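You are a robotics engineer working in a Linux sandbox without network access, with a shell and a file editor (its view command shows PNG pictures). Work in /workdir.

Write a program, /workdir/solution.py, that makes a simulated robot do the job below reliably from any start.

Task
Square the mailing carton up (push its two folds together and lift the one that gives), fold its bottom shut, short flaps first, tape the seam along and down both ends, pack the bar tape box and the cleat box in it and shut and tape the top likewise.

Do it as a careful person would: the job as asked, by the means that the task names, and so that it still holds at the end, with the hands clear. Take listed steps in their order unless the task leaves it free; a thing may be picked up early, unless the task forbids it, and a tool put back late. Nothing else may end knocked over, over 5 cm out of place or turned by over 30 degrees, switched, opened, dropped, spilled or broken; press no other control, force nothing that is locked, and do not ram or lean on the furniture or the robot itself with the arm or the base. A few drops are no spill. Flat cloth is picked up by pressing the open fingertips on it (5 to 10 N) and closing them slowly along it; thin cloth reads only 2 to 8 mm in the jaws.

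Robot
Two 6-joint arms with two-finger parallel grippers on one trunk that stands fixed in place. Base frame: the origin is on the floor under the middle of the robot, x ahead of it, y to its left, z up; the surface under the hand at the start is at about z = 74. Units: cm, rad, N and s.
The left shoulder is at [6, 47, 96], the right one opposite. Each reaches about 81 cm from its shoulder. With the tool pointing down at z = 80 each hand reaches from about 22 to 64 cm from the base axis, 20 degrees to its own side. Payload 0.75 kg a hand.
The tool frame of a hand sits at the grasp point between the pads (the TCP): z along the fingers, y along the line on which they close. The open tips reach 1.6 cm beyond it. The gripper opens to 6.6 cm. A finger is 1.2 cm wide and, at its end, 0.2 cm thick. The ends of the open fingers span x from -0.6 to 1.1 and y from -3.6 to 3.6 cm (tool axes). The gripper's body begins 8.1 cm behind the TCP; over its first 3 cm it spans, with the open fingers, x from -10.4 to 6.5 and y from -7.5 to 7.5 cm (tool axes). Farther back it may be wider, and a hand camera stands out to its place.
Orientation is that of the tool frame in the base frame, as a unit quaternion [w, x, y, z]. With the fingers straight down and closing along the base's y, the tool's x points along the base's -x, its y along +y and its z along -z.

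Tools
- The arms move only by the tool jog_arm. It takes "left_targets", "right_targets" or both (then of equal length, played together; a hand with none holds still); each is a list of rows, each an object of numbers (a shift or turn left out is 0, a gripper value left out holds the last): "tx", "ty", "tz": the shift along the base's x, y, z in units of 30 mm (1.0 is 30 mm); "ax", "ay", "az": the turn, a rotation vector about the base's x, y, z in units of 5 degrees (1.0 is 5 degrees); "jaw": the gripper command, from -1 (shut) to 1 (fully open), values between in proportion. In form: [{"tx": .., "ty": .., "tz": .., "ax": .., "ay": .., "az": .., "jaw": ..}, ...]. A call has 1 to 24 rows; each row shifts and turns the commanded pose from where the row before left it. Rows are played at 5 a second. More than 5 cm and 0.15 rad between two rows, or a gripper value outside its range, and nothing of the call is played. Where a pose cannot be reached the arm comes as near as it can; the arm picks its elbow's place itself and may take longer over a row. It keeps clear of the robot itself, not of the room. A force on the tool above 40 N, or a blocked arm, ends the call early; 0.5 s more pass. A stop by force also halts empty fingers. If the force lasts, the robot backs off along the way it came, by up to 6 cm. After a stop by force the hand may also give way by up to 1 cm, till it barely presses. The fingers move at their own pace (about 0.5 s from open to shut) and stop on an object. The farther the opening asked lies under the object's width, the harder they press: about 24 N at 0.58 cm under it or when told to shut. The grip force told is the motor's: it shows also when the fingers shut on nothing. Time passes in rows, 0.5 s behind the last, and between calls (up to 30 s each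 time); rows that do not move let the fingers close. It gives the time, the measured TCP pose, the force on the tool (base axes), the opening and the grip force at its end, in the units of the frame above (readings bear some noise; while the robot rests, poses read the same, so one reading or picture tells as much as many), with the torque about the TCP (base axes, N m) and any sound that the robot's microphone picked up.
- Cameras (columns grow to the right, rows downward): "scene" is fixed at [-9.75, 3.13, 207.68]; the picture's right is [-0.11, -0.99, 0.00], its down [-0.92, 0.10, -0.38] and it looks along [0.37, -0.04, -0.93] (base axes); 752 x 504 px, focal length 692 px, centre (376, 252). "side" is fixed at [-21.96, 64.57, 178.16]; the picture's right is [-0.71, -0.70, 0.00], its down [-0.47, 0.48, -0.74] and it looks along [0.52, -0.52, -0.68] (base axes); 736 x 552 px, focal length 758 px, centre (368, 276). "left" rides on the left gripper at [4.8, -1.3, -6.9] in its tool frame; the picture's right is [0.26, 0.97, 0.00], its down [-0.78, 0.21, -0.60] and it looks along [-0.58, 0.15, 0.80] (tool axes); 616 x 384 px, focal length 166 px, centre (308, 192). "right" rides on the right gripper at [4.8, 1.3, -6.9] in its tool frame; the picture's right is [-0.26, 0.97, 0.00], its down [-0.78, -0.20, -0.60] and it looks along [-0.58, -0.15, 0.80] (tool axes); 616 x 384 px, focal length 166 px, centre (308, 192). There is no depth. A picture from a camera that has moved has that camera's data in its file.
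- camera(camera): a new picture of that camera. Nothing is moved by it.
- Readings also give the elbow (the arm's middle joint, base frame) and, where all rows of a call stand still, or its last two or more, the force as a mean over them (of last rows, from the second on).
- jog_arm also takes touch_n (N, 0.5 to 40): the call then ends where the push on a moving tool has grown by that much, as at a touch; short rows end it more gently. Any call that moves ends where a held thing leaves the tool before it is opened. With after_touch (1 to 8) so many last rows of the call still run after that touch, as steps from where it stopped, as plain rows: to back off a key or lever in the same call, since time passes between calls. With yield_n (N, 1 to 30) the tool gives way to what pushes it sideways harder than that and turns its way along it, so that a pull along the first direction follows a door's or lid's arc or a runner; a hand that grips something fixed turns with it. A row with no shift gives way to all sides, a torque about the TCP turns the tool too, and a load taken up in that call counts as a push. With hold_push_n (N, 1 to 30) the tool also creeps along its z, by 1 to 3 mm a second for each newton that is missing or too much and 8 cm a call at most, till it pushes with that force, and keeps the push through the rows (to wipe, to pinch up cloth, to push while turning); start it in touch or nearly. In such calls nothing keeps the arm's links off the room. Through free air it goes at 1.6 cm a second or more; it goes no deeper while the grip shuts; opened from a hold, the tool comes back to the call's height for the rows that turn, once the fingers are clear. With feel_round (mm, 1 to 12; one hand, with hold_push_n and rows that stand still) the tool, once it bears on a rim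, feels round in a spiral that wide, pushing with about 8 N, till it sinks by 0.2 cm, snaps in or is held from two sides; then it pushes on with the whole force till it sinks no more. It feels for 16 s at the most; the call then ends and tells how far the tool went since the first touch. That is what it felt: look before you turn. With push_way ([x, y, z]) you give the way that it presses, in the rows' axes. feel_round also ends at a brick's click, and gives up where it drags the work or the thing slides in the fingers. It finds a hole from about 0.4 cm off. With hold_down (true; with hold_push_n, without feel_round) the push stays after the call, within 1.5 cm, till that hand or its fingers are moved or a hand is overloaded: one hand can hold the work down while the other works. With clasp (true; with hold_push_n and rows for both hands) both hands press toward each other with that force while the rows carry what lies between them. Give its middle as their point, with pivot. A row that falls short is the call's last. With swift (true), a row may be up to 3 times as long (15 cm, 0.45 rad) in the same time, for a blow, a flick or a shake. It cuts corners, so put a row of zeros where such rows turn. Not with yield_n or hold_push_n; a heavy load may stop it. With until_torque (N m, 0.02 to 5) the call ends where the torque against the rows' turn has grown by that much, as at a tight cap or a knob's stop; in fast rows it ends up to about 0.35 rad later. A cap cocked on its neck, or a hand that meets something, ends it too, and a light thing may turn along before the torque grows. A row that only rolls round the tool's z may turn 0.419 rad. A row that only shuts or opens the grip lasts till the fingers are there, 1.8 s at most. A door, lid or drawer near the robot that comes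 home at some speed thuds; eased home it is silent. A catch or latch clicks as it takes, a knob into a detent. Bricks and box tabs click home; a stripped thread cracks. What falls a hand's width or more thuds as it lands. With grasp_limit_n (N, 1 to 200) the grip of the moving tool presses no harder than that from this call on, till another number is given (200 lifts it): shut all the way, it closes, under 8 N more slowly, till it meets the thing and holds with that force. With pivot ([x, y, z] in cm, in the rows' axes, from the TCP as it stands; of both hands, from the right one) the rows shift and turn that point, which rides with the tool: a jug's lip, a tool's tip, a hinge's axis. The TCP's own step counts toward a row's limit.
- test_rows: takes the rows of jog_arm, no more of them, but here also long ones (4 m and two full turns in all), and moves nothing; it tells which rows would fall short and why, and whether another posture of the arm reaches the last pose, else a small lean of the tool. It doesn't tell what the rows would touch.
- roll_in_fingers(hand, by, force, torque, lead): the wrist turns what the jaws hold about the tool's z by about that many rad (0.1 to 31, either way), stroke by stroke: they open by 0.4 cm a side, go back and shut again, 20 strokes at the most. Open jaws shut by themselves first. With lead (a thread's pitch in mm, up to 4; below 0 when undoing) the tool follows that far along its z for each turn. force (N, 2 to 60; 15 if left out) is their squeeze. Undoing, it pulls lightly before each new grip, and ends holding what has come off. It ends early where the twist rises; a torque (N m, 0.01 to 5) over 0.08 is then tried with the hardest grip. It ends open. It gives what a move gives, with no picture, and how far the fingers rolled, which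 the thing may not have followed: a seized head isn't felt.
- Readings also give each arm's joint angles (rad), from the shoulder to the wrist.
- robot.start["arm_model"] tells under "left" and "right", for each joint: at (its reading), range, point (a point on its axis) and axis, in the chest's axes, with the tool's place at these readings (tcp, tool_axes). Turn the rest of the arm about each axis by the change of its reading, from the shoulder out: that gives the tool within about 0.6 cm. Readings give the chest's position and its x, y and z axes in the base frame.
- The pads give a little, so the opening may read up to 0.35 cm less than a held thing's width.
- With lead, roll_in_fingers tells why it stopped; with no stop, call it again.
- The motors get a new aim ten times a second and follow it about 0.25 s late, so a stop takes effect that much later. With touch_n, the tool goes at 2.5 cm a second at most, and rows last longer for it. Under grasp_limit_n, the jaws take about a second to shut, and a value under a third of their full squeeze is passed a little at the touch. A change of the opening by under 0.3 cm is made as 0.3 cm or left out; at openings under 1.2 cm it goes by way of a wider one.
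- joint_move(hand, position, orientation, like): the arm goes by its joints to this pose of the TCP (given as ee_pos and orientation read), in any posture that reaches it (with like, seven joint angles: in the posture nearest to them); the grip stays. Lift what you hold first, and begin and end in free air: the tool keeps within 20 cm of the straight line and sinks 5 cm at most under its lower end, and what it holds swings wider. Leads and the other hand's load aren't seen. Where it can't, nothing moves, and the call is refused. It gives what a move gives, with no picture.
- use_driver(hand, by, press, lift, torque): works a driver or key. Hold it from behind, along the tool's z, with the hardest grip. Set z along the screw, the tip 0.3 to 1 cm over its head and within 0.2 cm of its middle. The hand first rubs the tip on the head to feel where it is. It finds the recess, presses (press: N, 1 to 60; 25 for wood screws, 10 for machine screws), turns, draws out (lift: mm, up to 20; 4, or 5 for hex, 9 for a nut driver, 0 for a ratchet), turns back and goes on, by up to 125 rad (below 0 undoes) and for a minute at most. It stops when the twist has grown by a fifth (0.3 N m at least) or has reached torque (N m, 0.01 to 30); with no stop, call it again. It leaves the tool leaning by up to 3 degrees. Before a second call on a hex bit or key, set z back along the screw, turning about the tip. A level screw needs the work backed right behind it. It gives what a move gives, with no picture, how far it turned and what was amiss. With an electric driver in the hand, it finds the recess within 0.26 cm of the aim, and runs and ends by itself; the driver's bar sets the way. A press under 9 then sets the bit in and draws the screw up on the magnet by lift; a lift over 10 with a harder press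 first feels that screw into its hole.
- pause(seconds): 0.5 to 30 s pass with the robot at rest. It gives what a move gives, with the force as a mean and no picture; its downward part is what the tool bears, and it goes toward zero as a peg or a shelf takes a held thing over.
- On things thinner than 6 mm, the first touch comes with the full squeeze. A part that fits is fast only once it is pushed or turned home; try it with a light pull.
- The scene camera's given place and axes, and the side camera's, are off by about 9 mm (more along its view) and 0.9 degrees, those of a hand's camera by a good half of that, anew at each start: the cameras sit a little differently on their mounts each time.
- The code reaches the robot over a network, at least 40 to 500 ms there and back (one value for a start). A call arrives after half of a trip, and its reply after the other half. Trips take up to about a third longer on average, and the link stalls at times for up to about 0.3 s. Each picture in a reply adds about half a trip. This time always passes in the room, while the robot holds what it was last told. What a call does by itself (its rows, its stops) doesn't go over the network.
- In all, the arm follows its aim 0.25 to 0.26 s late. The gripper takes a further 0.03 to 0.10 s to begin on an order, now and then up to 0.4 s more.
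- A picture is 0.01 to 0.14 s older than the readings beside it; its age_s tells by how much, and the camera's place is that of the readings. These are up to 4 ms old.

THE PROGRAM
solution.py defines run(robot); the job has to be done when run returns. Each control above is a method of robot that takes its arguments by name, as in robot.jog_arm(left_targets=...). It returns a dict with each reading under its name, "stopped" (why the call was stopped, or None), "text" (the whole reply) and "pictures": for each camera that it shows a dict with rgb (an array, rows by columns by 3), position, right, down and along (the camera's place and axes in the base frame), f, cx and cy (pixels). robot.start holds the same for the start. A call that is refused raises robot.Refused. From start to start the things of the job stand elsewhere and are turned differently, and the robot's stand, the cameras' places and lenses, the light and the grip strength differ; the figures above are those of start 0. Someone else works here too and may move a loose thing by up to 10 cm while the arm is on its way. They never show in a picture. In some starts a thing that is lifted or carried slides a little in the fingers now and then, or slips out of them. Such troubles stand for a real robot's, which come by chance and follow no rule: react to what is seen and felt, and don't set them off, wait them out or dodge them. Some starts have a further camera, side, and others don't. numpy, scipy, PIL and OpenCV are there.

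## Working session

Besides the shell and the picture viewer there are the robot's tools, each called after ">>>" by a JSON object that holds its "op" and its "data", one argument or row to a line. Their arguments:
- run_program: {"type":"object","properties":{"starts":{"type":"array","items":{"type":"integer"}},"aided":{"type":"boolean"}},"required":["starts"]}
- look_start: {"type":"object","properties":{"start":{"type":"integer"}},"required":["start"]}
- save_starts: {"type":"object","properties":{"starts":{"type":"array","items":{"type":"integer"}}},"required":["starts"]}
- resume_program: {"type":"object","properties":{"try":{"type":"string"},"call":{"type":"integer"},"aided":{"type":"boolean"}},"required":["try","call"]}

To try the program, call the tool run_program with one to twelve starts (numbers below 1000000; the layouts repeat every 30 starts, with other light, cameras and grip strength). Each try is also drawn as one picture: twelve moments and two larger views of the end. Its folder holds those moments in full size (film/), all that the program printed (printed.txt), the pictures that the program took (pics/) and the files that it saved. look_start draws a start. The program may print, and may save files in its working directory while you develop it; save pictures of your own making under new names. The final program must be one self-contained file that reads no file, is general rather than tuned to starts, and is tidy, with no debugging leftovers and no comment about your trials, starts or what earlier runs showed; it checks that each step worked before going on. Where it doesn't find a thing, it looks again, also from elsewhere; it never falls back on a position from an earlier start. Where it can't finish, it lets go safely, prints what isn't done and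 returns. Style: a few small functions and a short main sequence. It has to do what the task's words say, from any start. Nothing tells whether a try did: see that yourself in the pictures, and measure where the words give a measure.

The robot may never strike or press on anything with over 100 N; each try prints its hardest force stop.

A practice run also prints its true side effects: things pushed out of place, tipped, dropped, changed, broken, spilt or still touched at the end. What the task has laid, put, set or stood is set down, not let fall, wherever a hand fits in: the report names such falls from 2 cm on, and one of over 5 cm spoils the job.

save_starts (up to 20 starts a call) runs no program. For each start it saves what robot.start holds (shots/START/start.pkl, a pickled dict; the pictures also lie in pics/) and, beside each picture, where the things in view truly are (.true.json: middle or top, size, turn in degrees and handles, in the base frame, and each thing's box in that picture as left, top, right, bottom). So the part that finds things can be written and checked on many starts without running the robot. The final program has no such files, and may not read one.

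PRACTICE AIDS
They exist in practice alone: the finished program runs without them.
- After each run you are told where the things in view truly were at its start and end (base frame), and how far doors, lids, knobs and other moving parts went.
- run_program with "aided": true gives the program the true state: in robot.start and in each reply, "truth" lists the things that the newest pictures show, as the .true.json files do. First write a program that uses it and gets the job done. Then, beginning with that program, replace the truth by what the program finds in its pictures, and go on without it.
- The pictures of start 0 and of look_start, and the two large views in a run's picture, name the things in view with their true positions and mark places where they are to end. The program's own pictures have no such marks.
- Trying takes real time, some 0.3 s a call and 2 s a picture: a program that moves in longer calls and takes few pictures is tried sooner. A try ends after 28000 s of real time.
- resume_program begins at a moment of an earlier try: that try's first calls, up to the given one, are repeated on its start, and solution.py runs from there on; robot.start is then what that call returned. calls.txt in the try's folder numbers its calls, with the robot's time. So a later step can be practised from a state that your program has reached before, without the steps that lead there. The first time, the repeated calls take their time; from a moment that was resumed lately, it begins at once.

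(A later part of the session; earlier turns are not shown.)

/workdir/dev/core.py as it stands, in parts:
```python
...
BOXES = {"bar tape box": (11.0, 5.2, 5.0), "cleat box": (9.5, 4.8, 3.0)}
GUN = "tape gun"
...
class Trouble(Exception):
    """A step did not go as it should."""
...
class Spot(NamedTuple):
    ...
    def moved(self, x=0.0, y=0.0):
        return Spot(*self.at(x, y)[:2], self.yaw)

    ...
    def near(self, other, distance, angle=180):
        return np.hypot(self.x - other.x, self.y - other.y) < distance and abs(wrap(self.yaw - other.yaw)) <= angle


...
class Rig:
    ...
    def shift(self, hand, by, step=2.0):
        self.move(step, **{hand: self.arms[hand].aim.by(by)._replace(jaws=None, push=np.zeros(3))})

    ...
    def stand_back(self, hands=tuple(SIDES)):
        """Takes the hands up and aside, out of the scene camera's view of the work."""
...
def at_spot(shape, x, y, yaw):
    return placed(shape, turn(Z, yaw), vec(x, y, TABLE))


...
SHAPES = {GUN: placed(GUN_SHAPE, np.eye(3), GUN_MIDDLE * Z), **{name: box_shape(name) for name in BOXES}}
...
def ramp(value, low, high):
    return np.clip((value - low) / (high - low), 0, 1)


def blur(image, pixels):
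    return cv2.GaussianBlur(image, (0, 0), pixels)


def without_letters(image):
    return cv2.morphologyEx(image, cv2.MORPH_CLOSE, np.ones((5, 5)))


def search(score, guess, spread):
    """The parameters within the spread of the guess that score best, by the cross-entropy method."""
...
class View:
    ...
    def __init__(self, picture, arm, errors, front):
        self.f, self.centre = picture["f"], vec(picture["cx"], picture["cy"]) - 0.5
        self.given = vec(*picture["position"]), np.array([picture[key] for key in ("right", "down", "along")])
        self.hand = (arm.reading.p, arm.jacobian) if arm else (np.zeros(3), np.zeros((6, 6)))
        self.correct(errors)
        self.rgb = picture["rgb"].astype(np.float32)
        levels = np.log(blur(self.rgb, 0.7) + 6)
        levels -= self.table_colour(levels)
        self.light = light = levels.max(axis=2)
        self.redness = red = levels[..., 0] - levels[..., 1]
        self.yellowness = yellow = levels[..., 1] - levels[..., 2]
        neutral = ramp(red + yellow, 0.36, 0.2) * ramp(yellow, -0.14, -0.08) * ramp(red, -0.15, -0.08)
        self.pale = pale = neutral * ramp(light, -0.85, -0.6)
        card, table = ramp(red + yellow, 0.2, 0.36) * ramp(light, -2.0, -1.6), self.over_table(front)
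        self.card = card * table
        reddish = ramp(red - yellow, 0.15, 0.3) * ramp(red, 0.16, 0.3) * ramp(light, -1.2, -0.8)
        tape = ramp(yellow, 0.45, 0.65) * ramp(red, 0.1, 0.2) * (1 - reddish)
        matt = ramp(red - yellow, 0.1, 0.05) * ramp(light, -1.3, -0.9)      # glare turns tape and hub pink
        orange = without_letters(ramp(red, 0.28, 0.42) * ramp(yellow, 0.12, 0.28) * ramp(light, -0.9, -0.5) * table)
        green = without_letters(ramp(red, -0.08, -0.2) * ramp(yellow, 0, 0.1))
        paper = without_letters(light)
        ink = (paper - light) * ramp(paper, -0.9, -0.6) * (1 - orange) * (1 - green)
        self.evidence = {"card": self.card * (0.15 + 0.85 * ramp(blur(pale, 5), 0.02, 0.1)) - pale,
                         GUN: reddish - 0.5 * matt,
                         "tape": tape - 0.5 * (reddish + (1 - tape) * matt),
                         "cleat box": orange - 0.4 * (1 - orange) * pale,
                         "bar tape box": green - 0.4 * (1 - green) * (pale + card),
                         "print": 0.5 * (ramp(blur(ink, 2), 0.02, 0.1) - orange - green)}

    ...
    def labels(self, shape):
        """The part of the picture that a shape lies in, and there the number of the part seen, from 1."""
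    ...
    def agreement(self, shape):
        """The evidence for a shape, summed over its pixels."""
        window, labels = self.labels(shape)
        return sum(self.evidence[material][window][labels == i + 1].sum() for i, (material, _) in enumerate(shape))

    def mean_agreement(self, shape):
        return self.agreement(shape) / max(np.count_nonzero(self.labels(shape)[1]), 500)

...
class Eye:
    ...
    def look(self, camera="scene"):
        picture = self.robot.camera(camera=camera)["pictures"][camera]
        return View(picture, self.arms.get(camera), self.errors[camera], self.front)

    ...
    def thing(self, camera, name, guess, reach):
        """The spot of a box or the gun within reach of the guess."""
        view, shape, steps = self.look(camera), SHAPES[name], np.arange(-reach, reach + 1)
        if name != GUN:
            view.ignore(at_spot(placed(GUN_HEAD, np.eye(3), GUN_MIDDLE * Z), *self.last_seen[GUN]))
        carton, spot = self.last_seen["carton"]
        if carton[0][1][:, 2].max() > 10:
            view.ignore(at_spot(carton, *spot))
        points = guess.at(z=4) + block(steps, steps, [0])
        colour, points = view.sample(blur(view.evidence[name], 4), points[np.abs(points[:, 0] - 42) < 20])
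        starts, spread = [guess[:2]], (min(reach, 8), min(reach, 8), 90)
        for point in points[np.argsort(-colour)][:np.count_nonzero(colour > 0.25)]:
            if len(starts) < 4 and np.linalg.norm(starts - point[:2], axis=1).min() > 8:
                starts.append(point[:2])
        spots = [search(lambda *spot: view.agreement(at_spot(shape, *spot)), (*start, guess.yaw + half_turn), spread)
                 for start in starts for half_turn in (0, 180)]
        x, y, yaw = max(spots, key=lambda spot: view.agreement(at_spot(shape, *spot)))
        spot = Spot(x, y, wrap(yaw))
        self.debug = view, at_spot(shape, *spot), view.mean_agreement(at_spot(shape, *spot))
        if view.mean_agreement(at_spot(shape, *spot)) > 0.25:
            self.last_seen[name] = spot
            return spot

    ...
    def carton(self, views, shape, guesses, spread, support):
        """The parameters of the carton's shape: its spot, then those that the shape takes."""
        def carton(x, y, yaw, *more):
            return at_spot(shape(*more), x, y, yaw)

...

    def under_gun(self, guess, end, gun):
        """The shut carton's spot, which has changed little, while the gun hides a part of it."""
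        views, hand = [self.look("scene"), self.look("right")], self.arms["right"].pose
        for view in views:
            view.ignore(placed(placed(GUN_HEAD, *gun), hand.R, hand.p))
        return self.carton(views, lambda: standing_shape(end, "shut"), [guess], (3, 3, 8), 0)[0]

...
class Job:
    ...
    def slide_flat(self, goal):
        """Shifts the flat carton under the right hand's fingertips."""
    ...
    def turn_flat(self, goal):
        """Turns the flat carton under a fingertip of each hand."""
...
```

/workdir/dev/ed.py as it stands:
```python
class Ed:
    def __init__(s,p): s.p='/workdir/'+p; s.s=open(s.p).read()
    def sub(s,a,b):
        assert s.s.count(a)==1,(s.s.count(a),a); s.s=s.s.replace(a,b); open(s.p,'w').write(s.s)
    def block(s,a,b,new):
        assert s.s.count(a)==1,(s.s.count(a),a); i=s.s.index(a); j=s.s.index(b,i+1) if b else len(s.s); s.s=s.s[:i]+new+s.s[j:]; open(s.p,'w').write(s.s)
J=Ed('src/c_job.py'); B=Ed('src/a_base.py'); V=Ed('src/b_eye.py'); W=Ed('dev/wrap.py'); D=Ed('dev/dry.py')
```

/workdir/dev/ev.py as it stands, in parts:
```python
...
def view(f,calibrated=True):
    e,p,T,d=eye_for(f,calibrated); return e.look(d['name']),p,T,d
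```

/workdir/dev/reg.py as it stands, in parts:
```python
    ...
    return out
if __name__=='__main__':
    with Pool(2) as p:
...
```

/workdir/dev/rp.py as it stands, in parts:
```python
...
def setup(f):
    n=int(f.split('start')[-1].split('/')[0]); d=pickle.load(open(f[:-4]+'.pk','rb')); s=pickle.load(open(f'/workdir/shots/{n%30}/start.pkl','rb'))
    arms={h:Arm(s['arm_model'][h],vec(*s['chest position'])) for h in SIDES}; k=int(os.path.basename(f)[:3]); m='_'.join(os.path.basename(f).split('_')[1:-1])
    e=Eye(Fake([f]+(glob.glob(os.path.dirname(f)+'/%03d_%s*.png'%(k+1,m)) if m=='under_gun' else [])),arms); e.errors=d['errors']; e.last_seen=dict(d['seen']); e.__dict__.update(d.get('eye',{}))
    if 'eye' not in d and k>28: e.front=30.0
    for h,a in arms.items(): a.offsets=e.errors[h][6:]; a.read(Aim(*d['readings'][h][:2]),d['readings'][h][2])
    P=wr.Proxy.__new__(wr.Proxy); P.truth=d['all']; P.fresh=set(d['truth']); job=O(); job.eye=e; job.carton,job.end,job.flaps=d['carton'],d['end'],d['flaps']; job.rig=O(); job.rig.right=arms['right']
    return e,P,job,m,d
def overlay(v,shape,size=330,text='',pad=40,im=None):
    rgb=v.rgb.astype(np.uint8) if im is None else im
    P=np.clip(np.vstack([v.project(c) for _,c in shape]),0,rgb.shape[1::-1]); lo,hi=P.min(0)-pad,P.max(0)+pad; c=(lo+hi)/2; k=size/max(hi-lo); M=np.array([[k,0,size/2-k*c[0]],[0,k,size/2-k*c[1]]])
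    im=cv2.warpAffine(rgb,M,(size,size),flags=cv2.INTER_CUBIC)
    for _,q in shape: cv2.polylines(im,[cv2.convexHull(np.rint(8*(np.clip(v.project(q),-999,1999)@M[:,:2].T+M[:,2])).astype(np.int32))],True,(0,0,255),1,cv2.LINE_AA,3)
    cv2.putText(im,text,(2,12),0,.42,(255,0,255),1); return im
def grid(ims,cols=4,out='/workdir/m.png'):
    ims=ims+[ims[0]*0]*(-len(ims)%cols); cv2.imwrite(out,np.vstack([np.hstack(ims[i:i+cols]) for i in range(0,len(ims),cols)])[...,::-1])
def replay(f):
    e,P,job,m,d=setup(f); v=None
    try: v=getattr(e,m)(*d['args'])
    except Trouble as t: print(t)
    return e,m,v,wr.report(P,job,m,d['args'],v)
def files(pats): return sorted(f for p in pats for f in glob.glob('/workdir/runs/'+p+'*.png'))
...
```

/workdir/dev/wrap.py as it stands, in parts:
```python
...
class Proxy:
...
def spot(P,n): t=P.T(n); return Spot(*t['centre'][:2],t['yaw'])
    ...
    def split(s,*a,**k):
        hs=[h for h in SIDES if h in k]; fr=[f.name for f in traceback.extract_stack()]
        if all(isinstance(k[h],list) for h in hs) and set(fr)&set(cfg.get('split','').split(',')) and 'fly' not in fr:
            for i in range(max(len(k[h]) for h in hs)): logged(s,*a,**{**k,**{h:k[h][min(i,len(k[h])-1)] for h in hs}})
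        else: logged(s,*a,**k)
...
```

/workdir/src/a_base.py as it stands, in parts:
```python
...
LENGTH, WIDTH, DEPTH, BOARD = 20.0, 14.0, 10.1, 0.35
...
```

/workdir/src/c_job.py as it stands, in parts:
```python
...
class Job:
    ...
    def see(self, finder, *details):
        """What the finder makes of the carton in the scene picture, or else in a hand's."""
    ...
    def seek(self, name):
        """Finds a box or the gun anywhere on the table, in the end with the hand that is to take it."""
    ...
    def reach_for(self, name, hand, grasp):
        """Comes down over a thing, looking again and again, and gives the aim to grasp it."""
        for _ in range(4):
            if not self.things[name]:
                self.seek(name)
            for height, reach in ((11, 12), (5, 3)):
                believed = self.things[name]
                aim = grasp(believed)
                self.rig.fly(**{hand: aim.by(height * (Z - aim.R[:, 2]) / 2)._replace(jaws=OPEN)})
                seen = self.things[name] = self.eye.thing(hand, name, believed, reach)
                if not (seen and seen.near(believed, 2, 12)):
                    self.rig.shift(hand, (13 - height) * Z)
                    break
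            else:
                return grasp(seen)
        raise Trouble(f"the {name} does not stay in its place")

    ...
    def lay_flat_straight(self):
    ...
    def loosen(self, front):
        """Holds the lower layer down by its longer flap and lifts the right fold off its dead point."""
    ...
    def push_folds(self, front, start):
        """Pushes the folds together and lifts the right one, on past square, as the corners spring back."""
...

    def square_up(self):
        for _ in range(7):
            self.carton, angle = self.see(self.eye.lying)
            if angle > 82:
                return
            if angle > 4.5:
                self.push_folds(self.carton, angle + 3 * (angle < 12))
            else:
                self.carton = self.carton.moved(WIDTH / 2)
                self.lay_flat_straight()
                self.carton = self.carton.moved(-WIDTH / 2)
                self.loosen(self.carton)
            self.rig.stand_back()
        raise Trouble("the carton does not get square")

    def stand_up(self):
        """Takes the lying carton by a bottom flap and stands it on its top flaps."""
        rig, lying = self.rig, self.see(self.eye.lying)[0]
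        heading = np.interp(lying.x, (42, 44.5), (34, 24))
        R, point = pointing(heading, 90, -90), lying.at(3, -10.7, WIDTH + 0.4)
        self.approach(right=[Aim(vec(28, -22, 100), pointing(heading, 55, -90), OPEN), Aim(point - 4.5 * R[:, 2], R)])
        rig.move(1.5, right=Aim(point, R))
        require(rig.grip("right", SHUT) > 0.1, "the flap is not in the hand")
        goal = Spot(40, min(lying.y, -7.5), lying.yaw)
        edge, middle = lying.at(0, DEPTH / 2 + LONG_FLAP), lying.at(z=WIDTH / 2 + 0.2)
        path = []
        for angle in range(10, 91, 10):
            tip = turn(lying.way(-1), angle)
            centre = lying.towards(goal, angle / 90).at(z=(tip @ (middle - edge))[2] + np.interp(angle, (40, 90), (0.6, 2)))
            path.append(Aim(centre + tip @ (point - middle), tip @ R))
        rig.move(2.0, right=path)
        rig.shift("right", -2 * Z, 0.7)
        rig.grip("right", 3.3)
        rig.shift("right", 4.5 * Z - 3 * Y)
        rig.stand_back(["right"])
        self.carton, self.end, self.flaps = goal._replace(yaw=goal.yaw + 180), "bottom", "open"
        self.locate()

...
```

View /workdir/m.png

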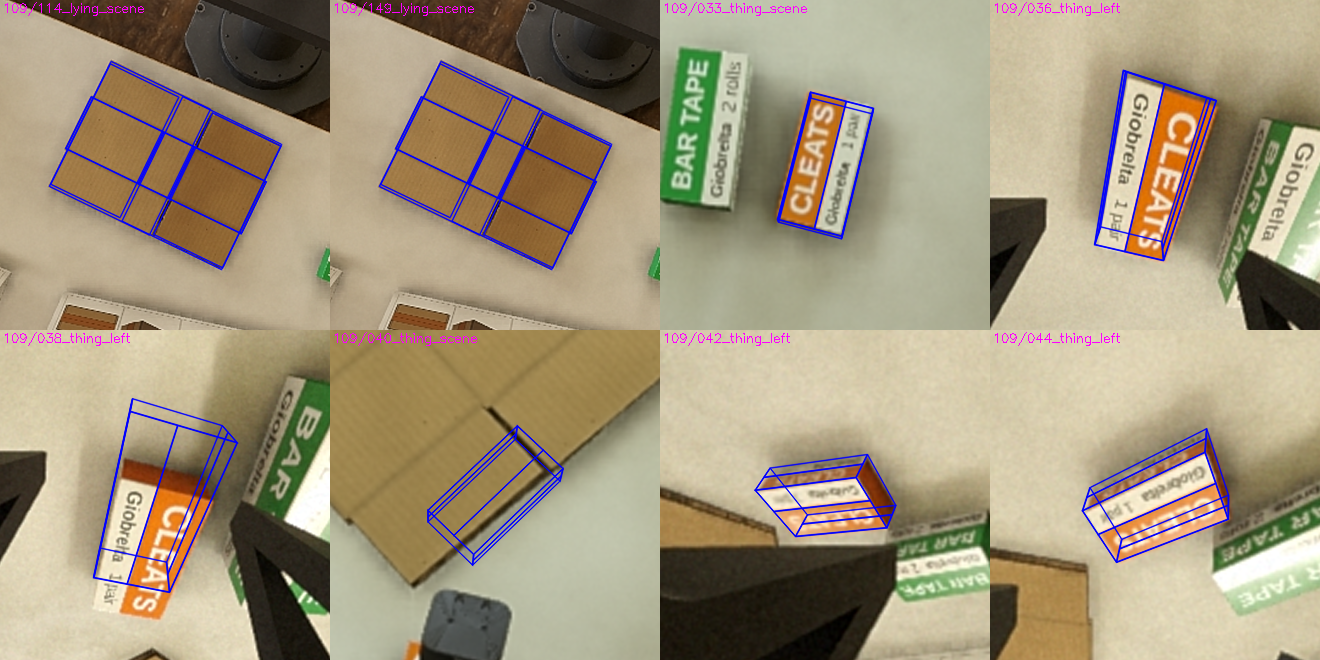

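View /workdir/m2.png

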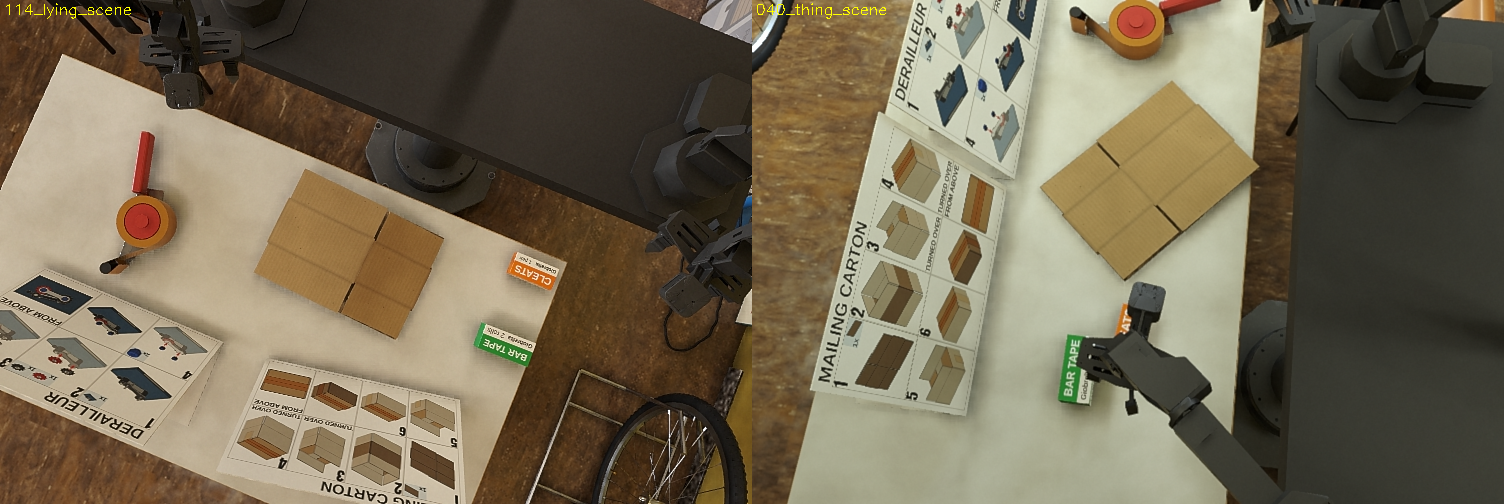

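```bash
cd /workdir && cat > dev/t7.py <<'E'
from rp import *
g=lambda a:np.dstack([np.clip(128+127*a,0,255).astype(np.uint8)]*3)
ims=[]
for f in files(sys.argv[1:]):
    e,m,r,text=replay(f); _,P,job,m,d=setup(f); v=e.debug[0]; name=d['args'][1]; sh=e.debug[1]; print(text,v.agreement(sh))
    w,l=v.labels(sh)
    for i,(mat,_) in enumerate(sh):
        k=l==i+1
        if k.sum()>30: print('   ',mat,k.sum(),'ev %.2f'%v.evidence[mat][w][k].mean(),'red',np.percentile(v.redness[w][k],(25,50,75,90)),'yel',np.percentile(v.yellowness[w][k],(25,50,75,90)),'light',np.percentile(v.light[w][k],(10,50,90)))
    ims+=[overlay(v,sh,size=280),overlay(v,sh,size=280,im=g(v.evidence[name])),overlay(v,sh,size=280,im=g(v.evidence['tape' if name==GUN else 'print'])),overlay(v,sh,size=280,im=g(2*v.redness))]
grid(ims)
E
python3 dev/t7.py '109_start2/042' '109_start2/044' '109_start2/036'
```

```text
l cle q0.50 (43.4,14.2,-96.0) e(0.4,0.9,1.0) 2461.1697
    cleat box 2642 ev 0.81 red [0.27 0.51 0.59 0.62] yel [0.26 0.94 1.77 2.37] light [-0.03  0.02  0.12]
    print 2238 ev 0.14 red [0.   0.01 0.04 0.07] yel [0.01 0.02 0.06 0.1 ] light [-0.36  0.03  0.08]
l cle q0.19 NONE true(44.2,4.6,-97.0) 289.44275
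    cleat box 472 ev 0.10 red [0.17 0.22 0.29 0.35] yel [0.12 0.18 0.29 0.4 ] light [0.01 0.07 0.13]
    print 466 ev 0.18 red [0.   0.01 0.08 0.17] yel [-0.02 -0.01  0.03  0.11] light [-0.13  0.07  0.13]
    cleat box 246 ev 0.52 red [0.35 0.64 0.79 0.83] yel [0.26 0.74 1.07 1.22] light [-0.76 -0.54 -0.28]
    cleat box 218 ev 0.05 red [0.19 0.23 0.28 0.37] yel [0.14 0.18 0.23 0.33] light [-0.32 -0.25 -0.18]
    print 150 ev 0.17 red [0.02 0.03 0.06 0.09] yel [0.05 0.06 0.08 0.1 ] light [-0.49 -0.41 -0.27]
l cle q0.14 NONE true(44.2,4.6,-97.0) 329.33698
    cleat box 820 ev 0.09 red [0.16 0.24 0.32 0.38] yel [0.11 0.18 0.31 0.46] light [0.05 0.09 0.13]
    print 831 ev 0.16 red [0.   0.01 0.08 0.19] yel [-0.02 -0.01  0.02  0.13] light [-0.14  0.08  0.14]
    cleat box 128 ev 0.62 red [0.36 0.47 0.55 0.64] yel [0.26 0.41 0.54 0.72] light [-0.64 -0.55 -0.16]
    cleat box 281 ev 0.08 red [0.18 0.22 0.3  0.41] yel [0.13 0.17 0.24 0.38] light [-0.33 -0.26 -0.17]
    print 208 ev 0.12 red [0.02 0.03 0.06 0.09] yel [0.05 0.06 0.08 0.09] light [-0.5  -0.4  -0.28]
```

View /workdir/m.png

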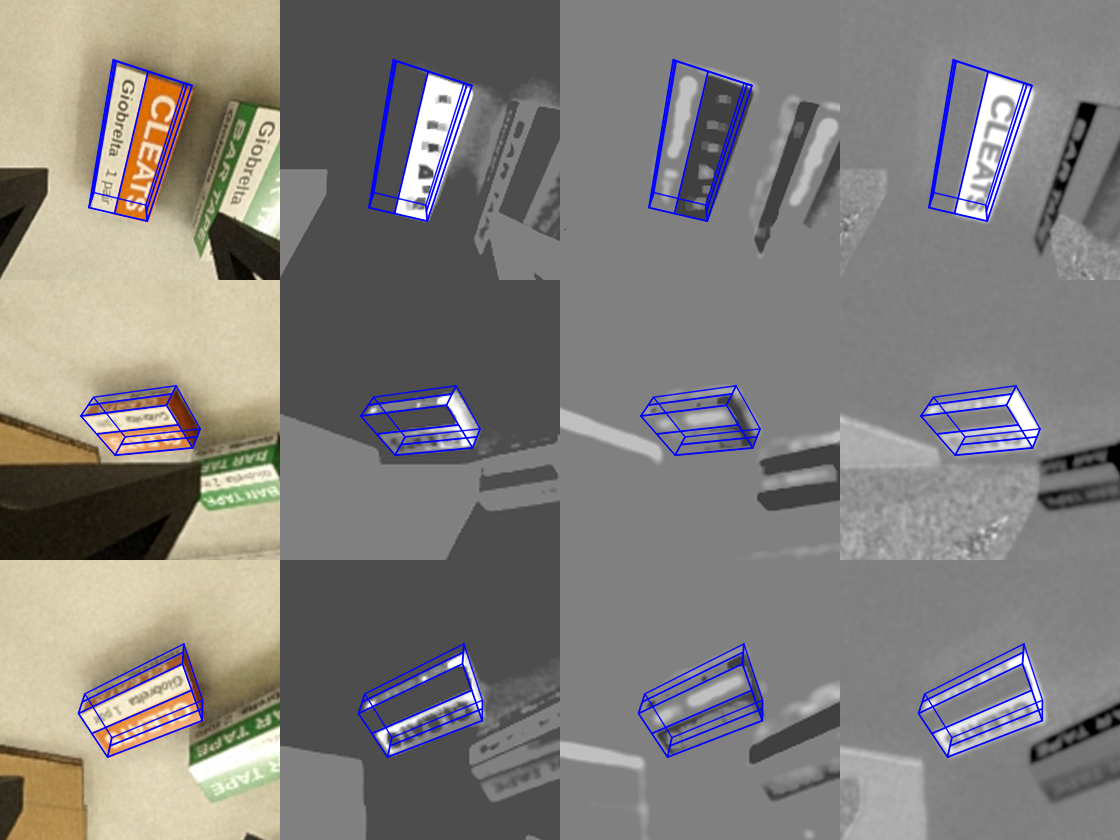

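```bash
cd /workdir && nproc && cat dev/reg.py && cat > dev/all.py <<'E'
"replays many calls in parallel: all.py METHOD glob..."
import sys; from rp import *; from multiprocessing import Pool
def one(f):
    try: return f.split('/')[-2]+'/'+os.path.basename(f)[:3]+' '+replay(f)[3]
    except Exception as e: return f+' '+repr(e)[:50]
if __name__=='__main__':
    fs=[f for f in files([a+'*/*_'+sys.argv[1]+'_' for a in sys.argv[2:]]) if not('under_gun' in f and 'right' in f)]
    with Pool(os.cpu_count()) as p: print('\n'.join(p.map(one,fs,1)))
E
time OMP_NUM_THREADS=1 python3 dev/all.py thing 106 107 108 109 > /tmp/before.txt; grep -c . /tmp/before.txt
```

```text
2
"regression over the saved starts and the old pictures"
from rp import *
import json
from multiprocessing import Pool
def shot(n):
    s=pickle.load(open(f'/workdir/shots/{n}/start.pkl','rb')); T={t['name']:t for t in json.load(open(f'/workdir/shots/{n}/pics/000_scene.true.json'))['things']}
    F=O(); F.camera=lambda camera:s; e=Eye(F,{}); out=f'{n}:'; sp=lambda k:Spot(*T[k]['centre'][:2],T[k]['yaw'])
    def show(k,v,t,q):
        if not v: return f' {k} NONE q{q:.2f}'+('!' if t else '')
        if not t: return f' {k}? q{q:.2f}'
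        d=np.hypot(v[0]-t[0],v[1]-t[1]); a=wrap(v[2]-t[2],180 if k in('bar','cle') else 360); return f' {k} q{q:.2f}'+(f' BAD {d:.1f} {a:.0f}' if d>4 or abs(a)>8 else '')
    v=e.flat('scene',Spot(44,-10,-90),30); out+=show('flat',v,sp('mailing carton').moved(7) if 'mailing carton' in T else None,e.debug[2]); e.find_front(); out+=f' front {e.front}'
    e.last_seen.setdefault('carton',(FLAT_SHAPE,Spot(44,-10,-90))); e.last_seen[GUN]=Spot(45,-55,10)
    for k in SHAPES:
        kk='red '+k if k==GUN else k; v=e.thing('scene',k,Spot(44,-15,0),55); out+=show(k[:3],v,sp(kk) if kk in T else None,e.debug[2])
    return out
if __name__=='__main__':
    with Pool(2) as p:
        for o in p.imap(shot,range(30)): print(o)
147
real	2m35.076s
user	5m4.717s
sys	0m1.442s
```

```bash
cd /workdir && PYTHONPATH=dev python3 - <<'E'
from ed import *
V.sub('''        orange = without_letters(ramp(red, 0.28, 0.42) * ramp(yellow, 0.12, 0.28) * ramp(light, -0.9, -0.5) * table)
        green = without_letters(ramp(red, -0.08, -0.2) * ramp(yellow, 0, 0.1))
''','''        glaring = ramp(red, 0.11, 0.19) * ramp(red - yellow, -0.18, -0.08) * ramp(yellow, 0.06, 0.13)
        orange = np.maximum(ramp(red, 0.28, 0.42) * ramp(yellow, 0.12, 0.28), glaring) * ramp(light, -0.9, -0.5)
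        orange = without_letters(orange * table)
        green = without_letters(ramp(red, -0.06, -0.15) * ramp(yellow, -0.02, 0.06))
''')
J.sub('''                    self.rig.shift(hand, (13 - height) * Z)
                    break
''','''                    self.rig.shift(hand, (13 - height) * Z)
                    break
''')
J.sub('''            if not self.things[name]:
                self.seek(name)
            for height''','''            if not self.things[name]:
                self.rig.stand_back([hand])
                self.seek(name)
            for height''')
J.block('    def square_up(self):','    def stand_up','''    def square_up(self):
        """Seen from above, a loosened carton is much like a flat one, so the push follows in any case."""
        for _ in range(4):
            self.carton, angle = self.see(self.eye.lying)
            if angle > 82:
                return
            if angle < 20:
                self.carton = self.carton.moved(WIDTH / 2)
                self.lay_flat_straight()
                self.loosen(self.carton.moved(-WIDTH / 2))
                self.rig.stand_back()
                self.carton, angle = self.see(self.eye.lying)
            self.push_folds(self.carton, max(angle, 13))
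            self.rig.stand_back()
        raise Trouble("the carton does not get square")

''')
E
grep -n "self.carton = self.carton.moved(-WIDTH" src/c_job.py
OMP_NUM_THREADS=1 python3 dev/all.py thing 106 107 108 109 > /tmp/after.txt; cat > dev/cmp.py <<'E'
import re,sys,numpy as np
def load(f):
    o={}
    for l in open(f):
        w=l.split(); q=re.search(r' q(-?[\d.]+)',l); e=re.search(r' e\(([^)]*)\)',l)
        if q: o[w[0]]=(w[1]+w[2],float(q.group(1)),[float(x) for x in e.group(1).split(',')] if e else None)
    return o
a,b=load('/tmp/before.txt'),load('/tmp/after.txt')
for k in a:
    (n,q,e),(_,r,f)=a[k],b[k]
    if min(q,r)<0.35 or (e is None)!=(f is None) or e and (np.abs(np.subtract(e,f))>(.3,.3,2)).any(): print(k,n,q,r,e,f)
for n in sorted({v[0] for v in a.values()}):
    for o in a,b:
        E=np.array([v[2] for v in o.values() if v[0]==n and v[2]]); print(n,len(E),'q%.2f'%np.mean([v[1] for v in o.values() if v[0]==n]),np.round(np.sqrt((E**2).mean(0)),2),end='  ')
    print()
E
python3 dev/cmp.py
```

```text
106_start20/310 lcle -0.0 0.01 None None
106_start20/314 lcle 0.19 0.55 None [0.1, -0.2, 0.1]
106_start20/316 lcle 0.13 0.37 None [8.4, 32.3, -120.1]
107_start21/033 scle 0.56 0.44 [-0.6, 0.2, 1.0] [3.3, -68.0, 26.0]
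109_start2/032 sbar 0.58 0.57 [0.2, 0.6, 0.8] [2.8, 0.6, -179.2]
109_start2/038 lcle 0.23 0.28 None [0.6, 3.8, 0.4]
109_start2/040 scle 0.12 0.51 None [-1.7, -68.7, 124.2]
109_start2/042 lcle 0.19 0.55 None [0.3, 0.8, 0.6]
109_start2/044 lcle 0.14 0.53 None [0.4, 0.8, 0.9]
109_start2/055 lcle 0.17 0.53 None [0.5, 0.6, 1.0]
109_start2/057 lcle 0.2 0.55 None [0.3, 0.8, 0.9]
109_start2/059 lcle 0.14 0.51 None [0.4, 0.8, 1.3]
109_start2/070 lcle 0.18 0.54 None [0.4, 0.8, 1.3]
109_start2/072 lcle 0.19 0.54 None [0.3, 0.8, 0.2]
109_start2/074 lcle 0.14 0.52 None [0.4, 0.8, 0.7]
lbar 26 q0.63 [0.34 0.41 0.82]  lbar 26 q0.65 [0.35 0.4  0.86]  
lcle 32 q0.41 [0.3  0.35 0.36]  lcle 43 q0.56 [ 1.33  4.98 18.32]  
rtap 50 q0.86 [ 0.99  0.58 14.2 ]  rtap 50 q0.86 [ 0.99  0.58 14.2 ]  
sbar 7 q0.59 [0.3  0.35 1.02]  sbar 7 q0.59 [ 1.09  0.33 67.74]  
scle 11 q0.48 [0.33 0.39 0.85]  scle 12 q0.59 [ 1.09 27.91 36.64]  
stap 8 q0.79 [0.77 0.37 0.74]  stap 8 q0.79 [0.77 0.37 0.74]  
```

```bash
cd /workdir && python3 dev/t7.py '106_start20/316' '107_start21/033' '109_start2/032' '109_start2/040' | cut -c1-170
```

```text
l cle q0.37 (47.9,50.9,149.9) e(8.4,32.3,-120.1) 647.89246
    cleat box 758 ev 0.74 red [0.3  0.32 0.33 0.34] yel [0.36 0.38 0.42 0.44] light [-0.73 -0.64 -0.53]
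    print 446 ev -0.31 red [0.31 0.32 0.34 0.35] yel [0.35 0.38 0.4  0.43] light [-0.78 -0.67 -0.61]
    cleat box 252 ev 0.54 red [0.3  0.31 0.33 0.34] yel [0.33 0.37 0.4  0.42] light [-0.79 -0.72 -0.65]
    cleat box 171 ev 0.68 red [0.3  0.31 0.33 0.35] yel [0.34 0.36 0.39 0.43] light [-0.73 -0.66 -0.57]
    print 114 ev -0.28 red [0.3  0.31 0.33 0.37] yel [0.34 0.36 0.39 0.43] light [-0.82 -0.7  -0.63]
s cle q0.44 (34.6,-49.8,-41.0) e(3.3,-68.0,26.0) 857.01276
    cleat box 1079 ev 0.83 red [0.38 0.46 0.95 0.99] yel [0.12 0.55 0.85 0.92] light [-0.44 -0.2  -0.16]
    print 792 ev -0.08 red [0.03 0.16 0.36 0.4 ] yel [0.03 0.16 0.51 0.81] light [-1.26 -1.02 -0.21]
    cleat box 95 ev 0.32 red [0.15 0.15 0.25 0.35] yel [0.17 0.19 0.29 0.48] light [-0.98 -0.85 -0.52]
s bar q0.57 (54.8,12.6,90.8) e(2.8,0.6,-179.2) 1372.1182
    bar tape box 1270 ev 0.99 red [-0.93 -0.63 -0.27 -0.17] yel [0.19 0.51 0.73 0.78] light [-0.43 -0.38 -0.06]
    print 902 ev -0.01 red [-0.01 -0.    0.01  0.01] yel [0.01 0.02 0.04 0.05] light [-0.37 -0.26 -0.14]
    bar tape box 66 ev 0.33 red [-0.34 -0.11  0.01  0.01] yel [0.05 0.25 0.51 0.64] light [-0.99 -0.73 -0.26]
    bar tape box 108 ev 0.99 red [-0.47 -0.34 -0.24 -0.16] yel [0.19 0.27 0.39 0.5 ] light [-0.38 -0.26 -0.09]
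    print 67 ev -0.14 red [-0.11 -0.08 -0.05 -0.04] yel [0.02 0.04 0.06 0.07] light [-0.04 -0.01  0.01]
s cle q0.51 (42.5,-64.1,27.2) e(-1.7,-68.7,124.2) 362.57306
    cleat box 203 ev 0.84 red [0.93 0.95 1.   1.03] yel [0.11 0.14 0.17 0.19] light [-0.55 -0.28 -0.08]
    cleat box 81 ev 0.30 red [0.68 0.85 0.91 0.94] yel [0.06 0.1  0.18 0.22] light [-0.92 -0.4  -0.06]
    cleat box 255 ev 0.65 red [0.74 0.86 0.91 0.94] yel [0.13 0.15 0.17 0.18] light [-0.79 -0.58 -0.48]
    print 172 ev 0.01 red [0.01 0.04 0.12 0.22] yel [-0.    0.01  0.02  0.03] light [-0.61 -0.45 -0.32]
```

View /workdir/m.png

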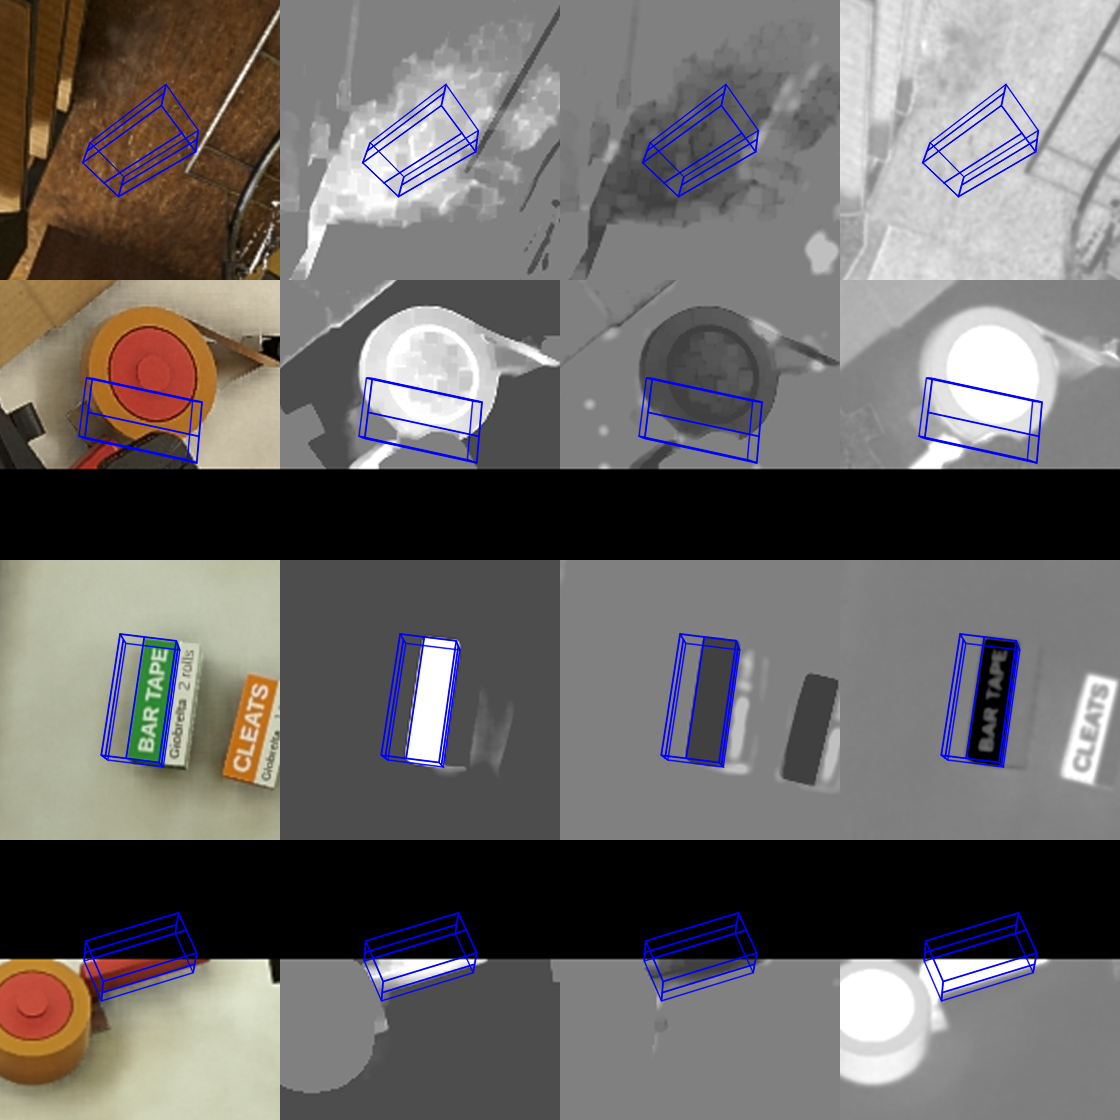

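```bash
cd /workdir && PYTHONPATH=dev python3 - <<'E'
from ed import *
V.sub('''        glaring = ramp(red, 0.11, 0.19) * ramp(red - yellow, -0.18, -0.08) * ramp(yellow, 0.06, 0.13)
        orange = np.maximum(ramp(red, 0.28, 0.42) * ramp(yellow, 0.12, 0.28), glaring) * ramp(light, -0.9, -0.5)
        orange = without_letters(orange * table)
''','''        glaring = ramp(red, 0.11, 0.19) * ramp(abs(red - yellow), 0.18, 0.09) * ramp(light, -0.5, -0.3)
        orange = ramp(red, 0.28, 0.42) * ramp(yellow, 0.12, 0.28) * ramp(light, -0.9, -0.5)
        orange = without_letters(np.maximum(orange, glaring) * table)
''')
E
cat > dev/t9.py <<'E'
from rp import *
f=files(['109_start2/032'])[0]; e,m,r,text=replay(f); _,P,job,m,d=setup(f); v=e.debug[0]; name=d['args'][1]; sh=SHAPES[name]; print(text)
sc=lambda *s:v.agreement(at_spot(sh,*s))
t=wr.spot(P,name); b=search(sc,t,(1.5,1.5,10)); print(sc(*r),b,sc(*b))
E
python3 dev/t9.py; grep ' thing ' runs/107_start21/log.txt | head -4
```

```text
s bar q0.57 (54.8,12.6,90.8) e(2.8,0.6,-179.2)
1372.1182 (np.float64(52.124129123852605), np.float64(12.522037311258131), np.float64(-89.27352857298067)) 1376.0251
   29 thing s tap q0.84 (33.6,-48.4,9.3) e(0.4,0.4,1.3)
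   31 thing r tap q0.88 (16.6,-54.5,188.3) e(-16.6,-5.7,-179.7)
   32 thing s bar q0.60 (41.3,12.4,-87.6) e(-0.7,0.4,2.4)
   33 thing s cle q0.56 (30.7,18.4,-66.0) e(-0.6,0.2,1.0)
```

```bash
cd /workdir && cat > dev/t10.py <<'E'
"margin of the true box fit over the mirrored one"
from rp import *
from multiprocessing import Pool
def one(f):
    e,P,job,m,d=setup(f); name=d['args'][1]
    if name==GUN or name not in P.fresh: return
    v=e.look(d['name']); sh=SHAPES[name]; sc=lambda *s:v.agreement(at_spot(sh,*s)); t=wr.spot(P,name)
    w=BOXES[name][1]; mir=t.moved(0,0.43*w)._replace(yaw=t.yaw+180)
    a=search(sc,t,(1.5,1.5,10)); b=search(sc,mir,(1.5,1.5,10))
    return (sc(*a)-sc(*b))/max(sc(*a),1),f.split('/')[-2]+'/'+os.path.basename(f)[:3],d['name'],name[:3],v.mean_agreement(at_spot(sh,*a)),np.subtract(a,t)
if __name__=='__main__':
    with Pool(2) as p: R=[r for r in p.map(one,files([a+'*/*_thing_' for a in('106','107','108','109')])) if r]
    R.sort(key=lambda r:r[0])
    for r in R[:8]: print('%.2f'%r[0],*r[1:4],'q%.2f'%r[4],r[5])
    print(len(R),np.percentile([r[0] for r in R],(10,50,90)),'q',np.percentile([r[4] for r in R],(0,5,50)),np.sqrt(np.mean([r[5]**2 for r in R if r[4]>.25],0)))
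E
export OMP_NUM_THREADS=1; python3 dev/t10.py; PYTHONPATH=dev python3 - <<'E'
from ed import *
V.sub('''def without_letters(image):
    return cv2.morphologyEx(image, cv2.MORPH_CLOSE, np.ones((5, 5)))''','''def without_letters(image, pixels=5):
    return cv2.morphologyEx(image, cv2.MORPH_CLOSE, np.ones((pixels, pixels)))''')
V.sub('''paper = without_letters(light)''','''paper = without_letters(light, 7)''')
V.sub('''"print": 0.5 * (ramp(blur(ink, 2), 0.02, 0.1) - orange - green)}''','''"print": 0.8 * ramp(blur(ink, 3), 0.015, 0.07) * (1 - self.card) - 0.6 * (orange + green)}''')
E
python3 dev/t10.py
```

```text
-0.01 109_start2/040 scene cle q0.17 [0.72 0.54 0.76]
-0.00 109_start2/032 scene bar q0.58 [0.12 0.52 0.73]
-0.00 108_start51/325 left bar q0.57 [-0.5  -0.04 -0.17]
0.00 106_start20/316 left cle q0.00 [0. 0. 0.]
0.01 106_start20/312 scene cle q0.58 [-0.2  -0.06  0.03]
0.02 108_start51/323 left bar q0.64 [-0.52  0.02  0.22]
0.02 109_start9/036 left cle q0.59 [-0.22  0.21  0.16]
0.03 109_start1/060 left bar q0.60 [ 0.07 -0.09 -1.01]
89 [0.04 0.09 0.25] q [0.   0.53 0.6 ] [0.33 0.42 0.84]
-0.21 109_start2/040 scene cle q0.17 [0.72 0.54 0.76]
0.00 106_start20/316 left cle q0.00 [0. 0. 0.]
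0.09 108_start51/325 left bar q0.64 [-0.5  -0.04 -0.03]
0.13 106_start20/322 left cle q0.60 [-0.15 -0.34 -0.22]
0.13 108_start51/323 left bar q0.74 [-0.53  0.02  0.21]
0.14 109_start1/060 left bar q0.68 [ 0.03 -0.13  0.2 ]
0.15 106_start20/312 scene cle q0.73 [-0.24 -0.04 -0.28]
0.15 108_start51/307 left cle q0.64 [-0.58  0.03 -0.16]
89 [0.15 0.22 0.33] q [0.   0.63 0.72] [0.34 0.43 0.78]
```

```bash
cd /workdir && PYTHONPATH=dev python3 - <<'E'
from ed import *
V.sub('''        if view.mean_agreement(at_spot(shape, *spot)) > 0.25:''','''        if view.mean_agreement(at_spot(shape, *spot)) > 0.35:''')
E
export OMP_NUM_THREADS=1; python3 dev/all.py thing 106 107 108 109 > /tmp/after.txt; python3 dev/cmp.py; sort -t q -k2 /tmp/after.txt | head -14; python3 dev/reg.py
```

```text
106_start20/310 lcle -0.0 0.02 None None
106_start20/314 lcle 0.19 0.63 None [0.1, -0.3, 0.2]
106_start20/316 lcle 0.13 0.13 None None
109_start2/038 lcle 0.23 0.36 None [0.6, 3.8, 0.3]
109_start2/040 scle 0.12 0.2 None None
109_start2/042 lcle 0.19 0.63 None [0.3, 0.8, 0.4]
109_start2/044 lcle 0.14 0.66 None [0.4, 0.6, 0.9]
109_start2/055 lcle 0.17 0.68 None [0.5, 0.6, 1.1]
109_start2/057 lcle 0.2 0.64 None [0.3, 0.8, 0.8]
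109_start2/059 lcle 0.14 0.67 None [0.4, 0.7, 0.1]
109_start2/070 lcle 0.18 0.67 None [0.4, 0.7, 1.6]
109_start2/072 lcle 0.19 0.63 None [0.2, 0.7, -0.0]
109_start2/074 lcle 0.14 0.66 None [0.4, 0.7, 0.7]
lbar 26 q0.63 [0.34 0.41 0.82]  lbar 26 q0.73 [0.35 0.41 0.83]  
lcle 32 q0.41 [0.3  0.35 0.36]  lcle 42 q0.67 [0.36 0.74 0.49]  
rtap 50 q0.86 [ 0.99  0.58 14.2 ]  rtap 50 q0.86 [ 0.99  0.58 14.2 ]  
sbar 7 q0.59 [0.3  0.35 1.02]  sbar 7 q0.77 [0.3  0.34 1.03]  
scle 11 q0.48 [0.33 0.39 0.85]  scle 11 q0.73 [0.29 0.43 0.85]  
stap 8 q0.79 [0.77 0.37 0.74]  stap 8 q0.79 [0.77 0.37 0.74]  
106_start20/310 l cle q0.02 NONE true(39.4,18.8,-90.0)
106_start20/316 l cle q0.13 NONE true(39.5,18.6,-90.0)
109_start2/040 s cle q0.20 NONE true(44.2,4.6,-97.0)
109_start2/038 l cle q0.36 (44.4,11.2,-96.7) e(0.6,3.8,0.3)
107_start13/208 r tap q0.43 (51.1,-57.3,11.5) e(-1.3,-0.1,0.5)
107_start21/200 r tap q0.47 (32.6,-48.5,8.6) e(-0.6,0.3,0.6)
107_start21/031 r tap q0.50 (33.5,-48.6,7.7) e(0.3,0.2,-0.3)
108_start51/031 r tap q0.51 (33.5,-48.6,7.9) e(0.3,0.2,-0.1)
109_start9/031 r tap q0.51 (46.5,-50.4,10.6) e(0.4,0.1,-0.4)
109_start9/370 r tap q0.51 (47.8,-54.0,25.2) e(0.4,0.0,0.2)
109_start2/031 r tap q0.53 (49.0,-57.1,26.6) e(1.7,0.7,0.6)
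107_start13/031 r tap q0.59 (53.0,-57.0,11.3) e(0.6,0.2,0.3)
109_start1/031 r tap q0.59 (53.9,-53.3,15.1) e(0.2,-0.1,0.1)
106_start20/322 l cle q0.60 (39.4,18.2,-90.3) e(-0.1,-0.4,-0.3)
0: flat q1.32 front 25.5 tap q0.55 bar q0.51 cle q0.67
1: flat q1.00 front 30.5 tap q0.75 bar q0.87 cle q0.87
2: flat q1.19 front 25.5 tap q0.37 bar q0.76 cle q0.81
3: flat? q0.86 front 23.5 tap NONE q0.18! bar q0.74 cle q0.78
4: flat q1.10 front 25.0 tap NONE q0.29! bar q0.60 cle q0.62
5: flat q1.21 BAD 2.1 178 front 27.5 tap? q0.77 bar q0.82 cle q0.87
6: flat? q0.93 front 26.5 tap q0.78 bar q0.66 cle q0.55
7: flat q1.07 front 24.0 tap? q0.65 bar NONE q0.32! cle q0.80
8: flat q0.99 front 21.0 tap NONE q-0.42 bar q0.73 cle q0.81
9: flat q0.92 front 26.5 tap q0.62 BAD 6.4 93 bar q0.63 cle q0.50
10: flat? q0.61 front 31.0 tap q0.70 bar q0.67 cle q0.80
11: flat q1.31 front 30.0 tap NONE q-0.42! bar q0.71 cle q0.69
12: flat q0.58 front 26.0 tap? q0.42 bar q0.48 cle NONE q0.19!
13: flat q0.82 front 30.0 tap NONE q-0.06! bar q0.74 cle q0.79
14: flat q0.89 front 30.0 tap? q0.81 bar q0.82 cle q0.85
15: flat q0.92 front 29.5 tap? q0.77 bar q0.74 cle q0.80
16: flat q0.96 front 28.5 tap q0.37 BAD 5.5 -83 bar q0.76 cle q0.84
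17: flat q1.04 front 25.5 tap? q0.78 bar q0.84 cle q0.84
18: flat q0.93 front 29.0 tap NONE q0.19! bar q0.74 cle q0.82
19: flat q1.41 front 31.5 tap? q0.57 bar q0.77 cle q0.72
20: flat q0.92 front 31.5 tap NONE q0.03! bar q0.60 cle q0.42
21: flat q1.44 front 16.5 tap q0.61 bar q0.74 cle q0.76
22: flat? q0.85 front 23.0 tap q0.56 bar NONE q0.28! cle NONE q0.24!
23: flat q1.35 front 26.0 tap NONE q0.12 bar q0.79 cle q0.84
24: flat q0.92 front 24.0 tap? q0.77 bar q0.40 cle NONE q0.27!
25: flat q1.36 front 30.0 tap? q0.73 bar q0.88 cle q0.85
26: flat q0.94 front 24.5 tap NONE q0.26! bar q0.76 cle NONE q0.35!
27: flat q0.88 front 26.5 tap NONE q-0.21! bar q0.71 cle q0.69
28: flat q1.25 front 25.0 tap NONE q0.35! bar q0.74 cle q0.70
29: flat NONE q0.41 front 29.5 tap NONE q0.18! bar q0.74 cle q0.80
```

```bash
cd /workdir && PYTHONPATH=dev python3 - <<'E'
from ed import *
J.block('''            if abs(self.carton.yaw + 90) <= 7:''','''        raise Trouble("the flat carton does not come''','''            askew, turnable = abs(self.carton.yaw + 90), self.carton.near(turning_place, 3)
            if self.carton.near(place, 1.5, 7):
                return
            if turnable and askew > 3:
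                self.turn_flat(turning_place)
            else:
                self.slide_flat(place if askew < 6.5 else turning_place)
''')
E
dev/prep tries=3
```

```text
(no output)
```

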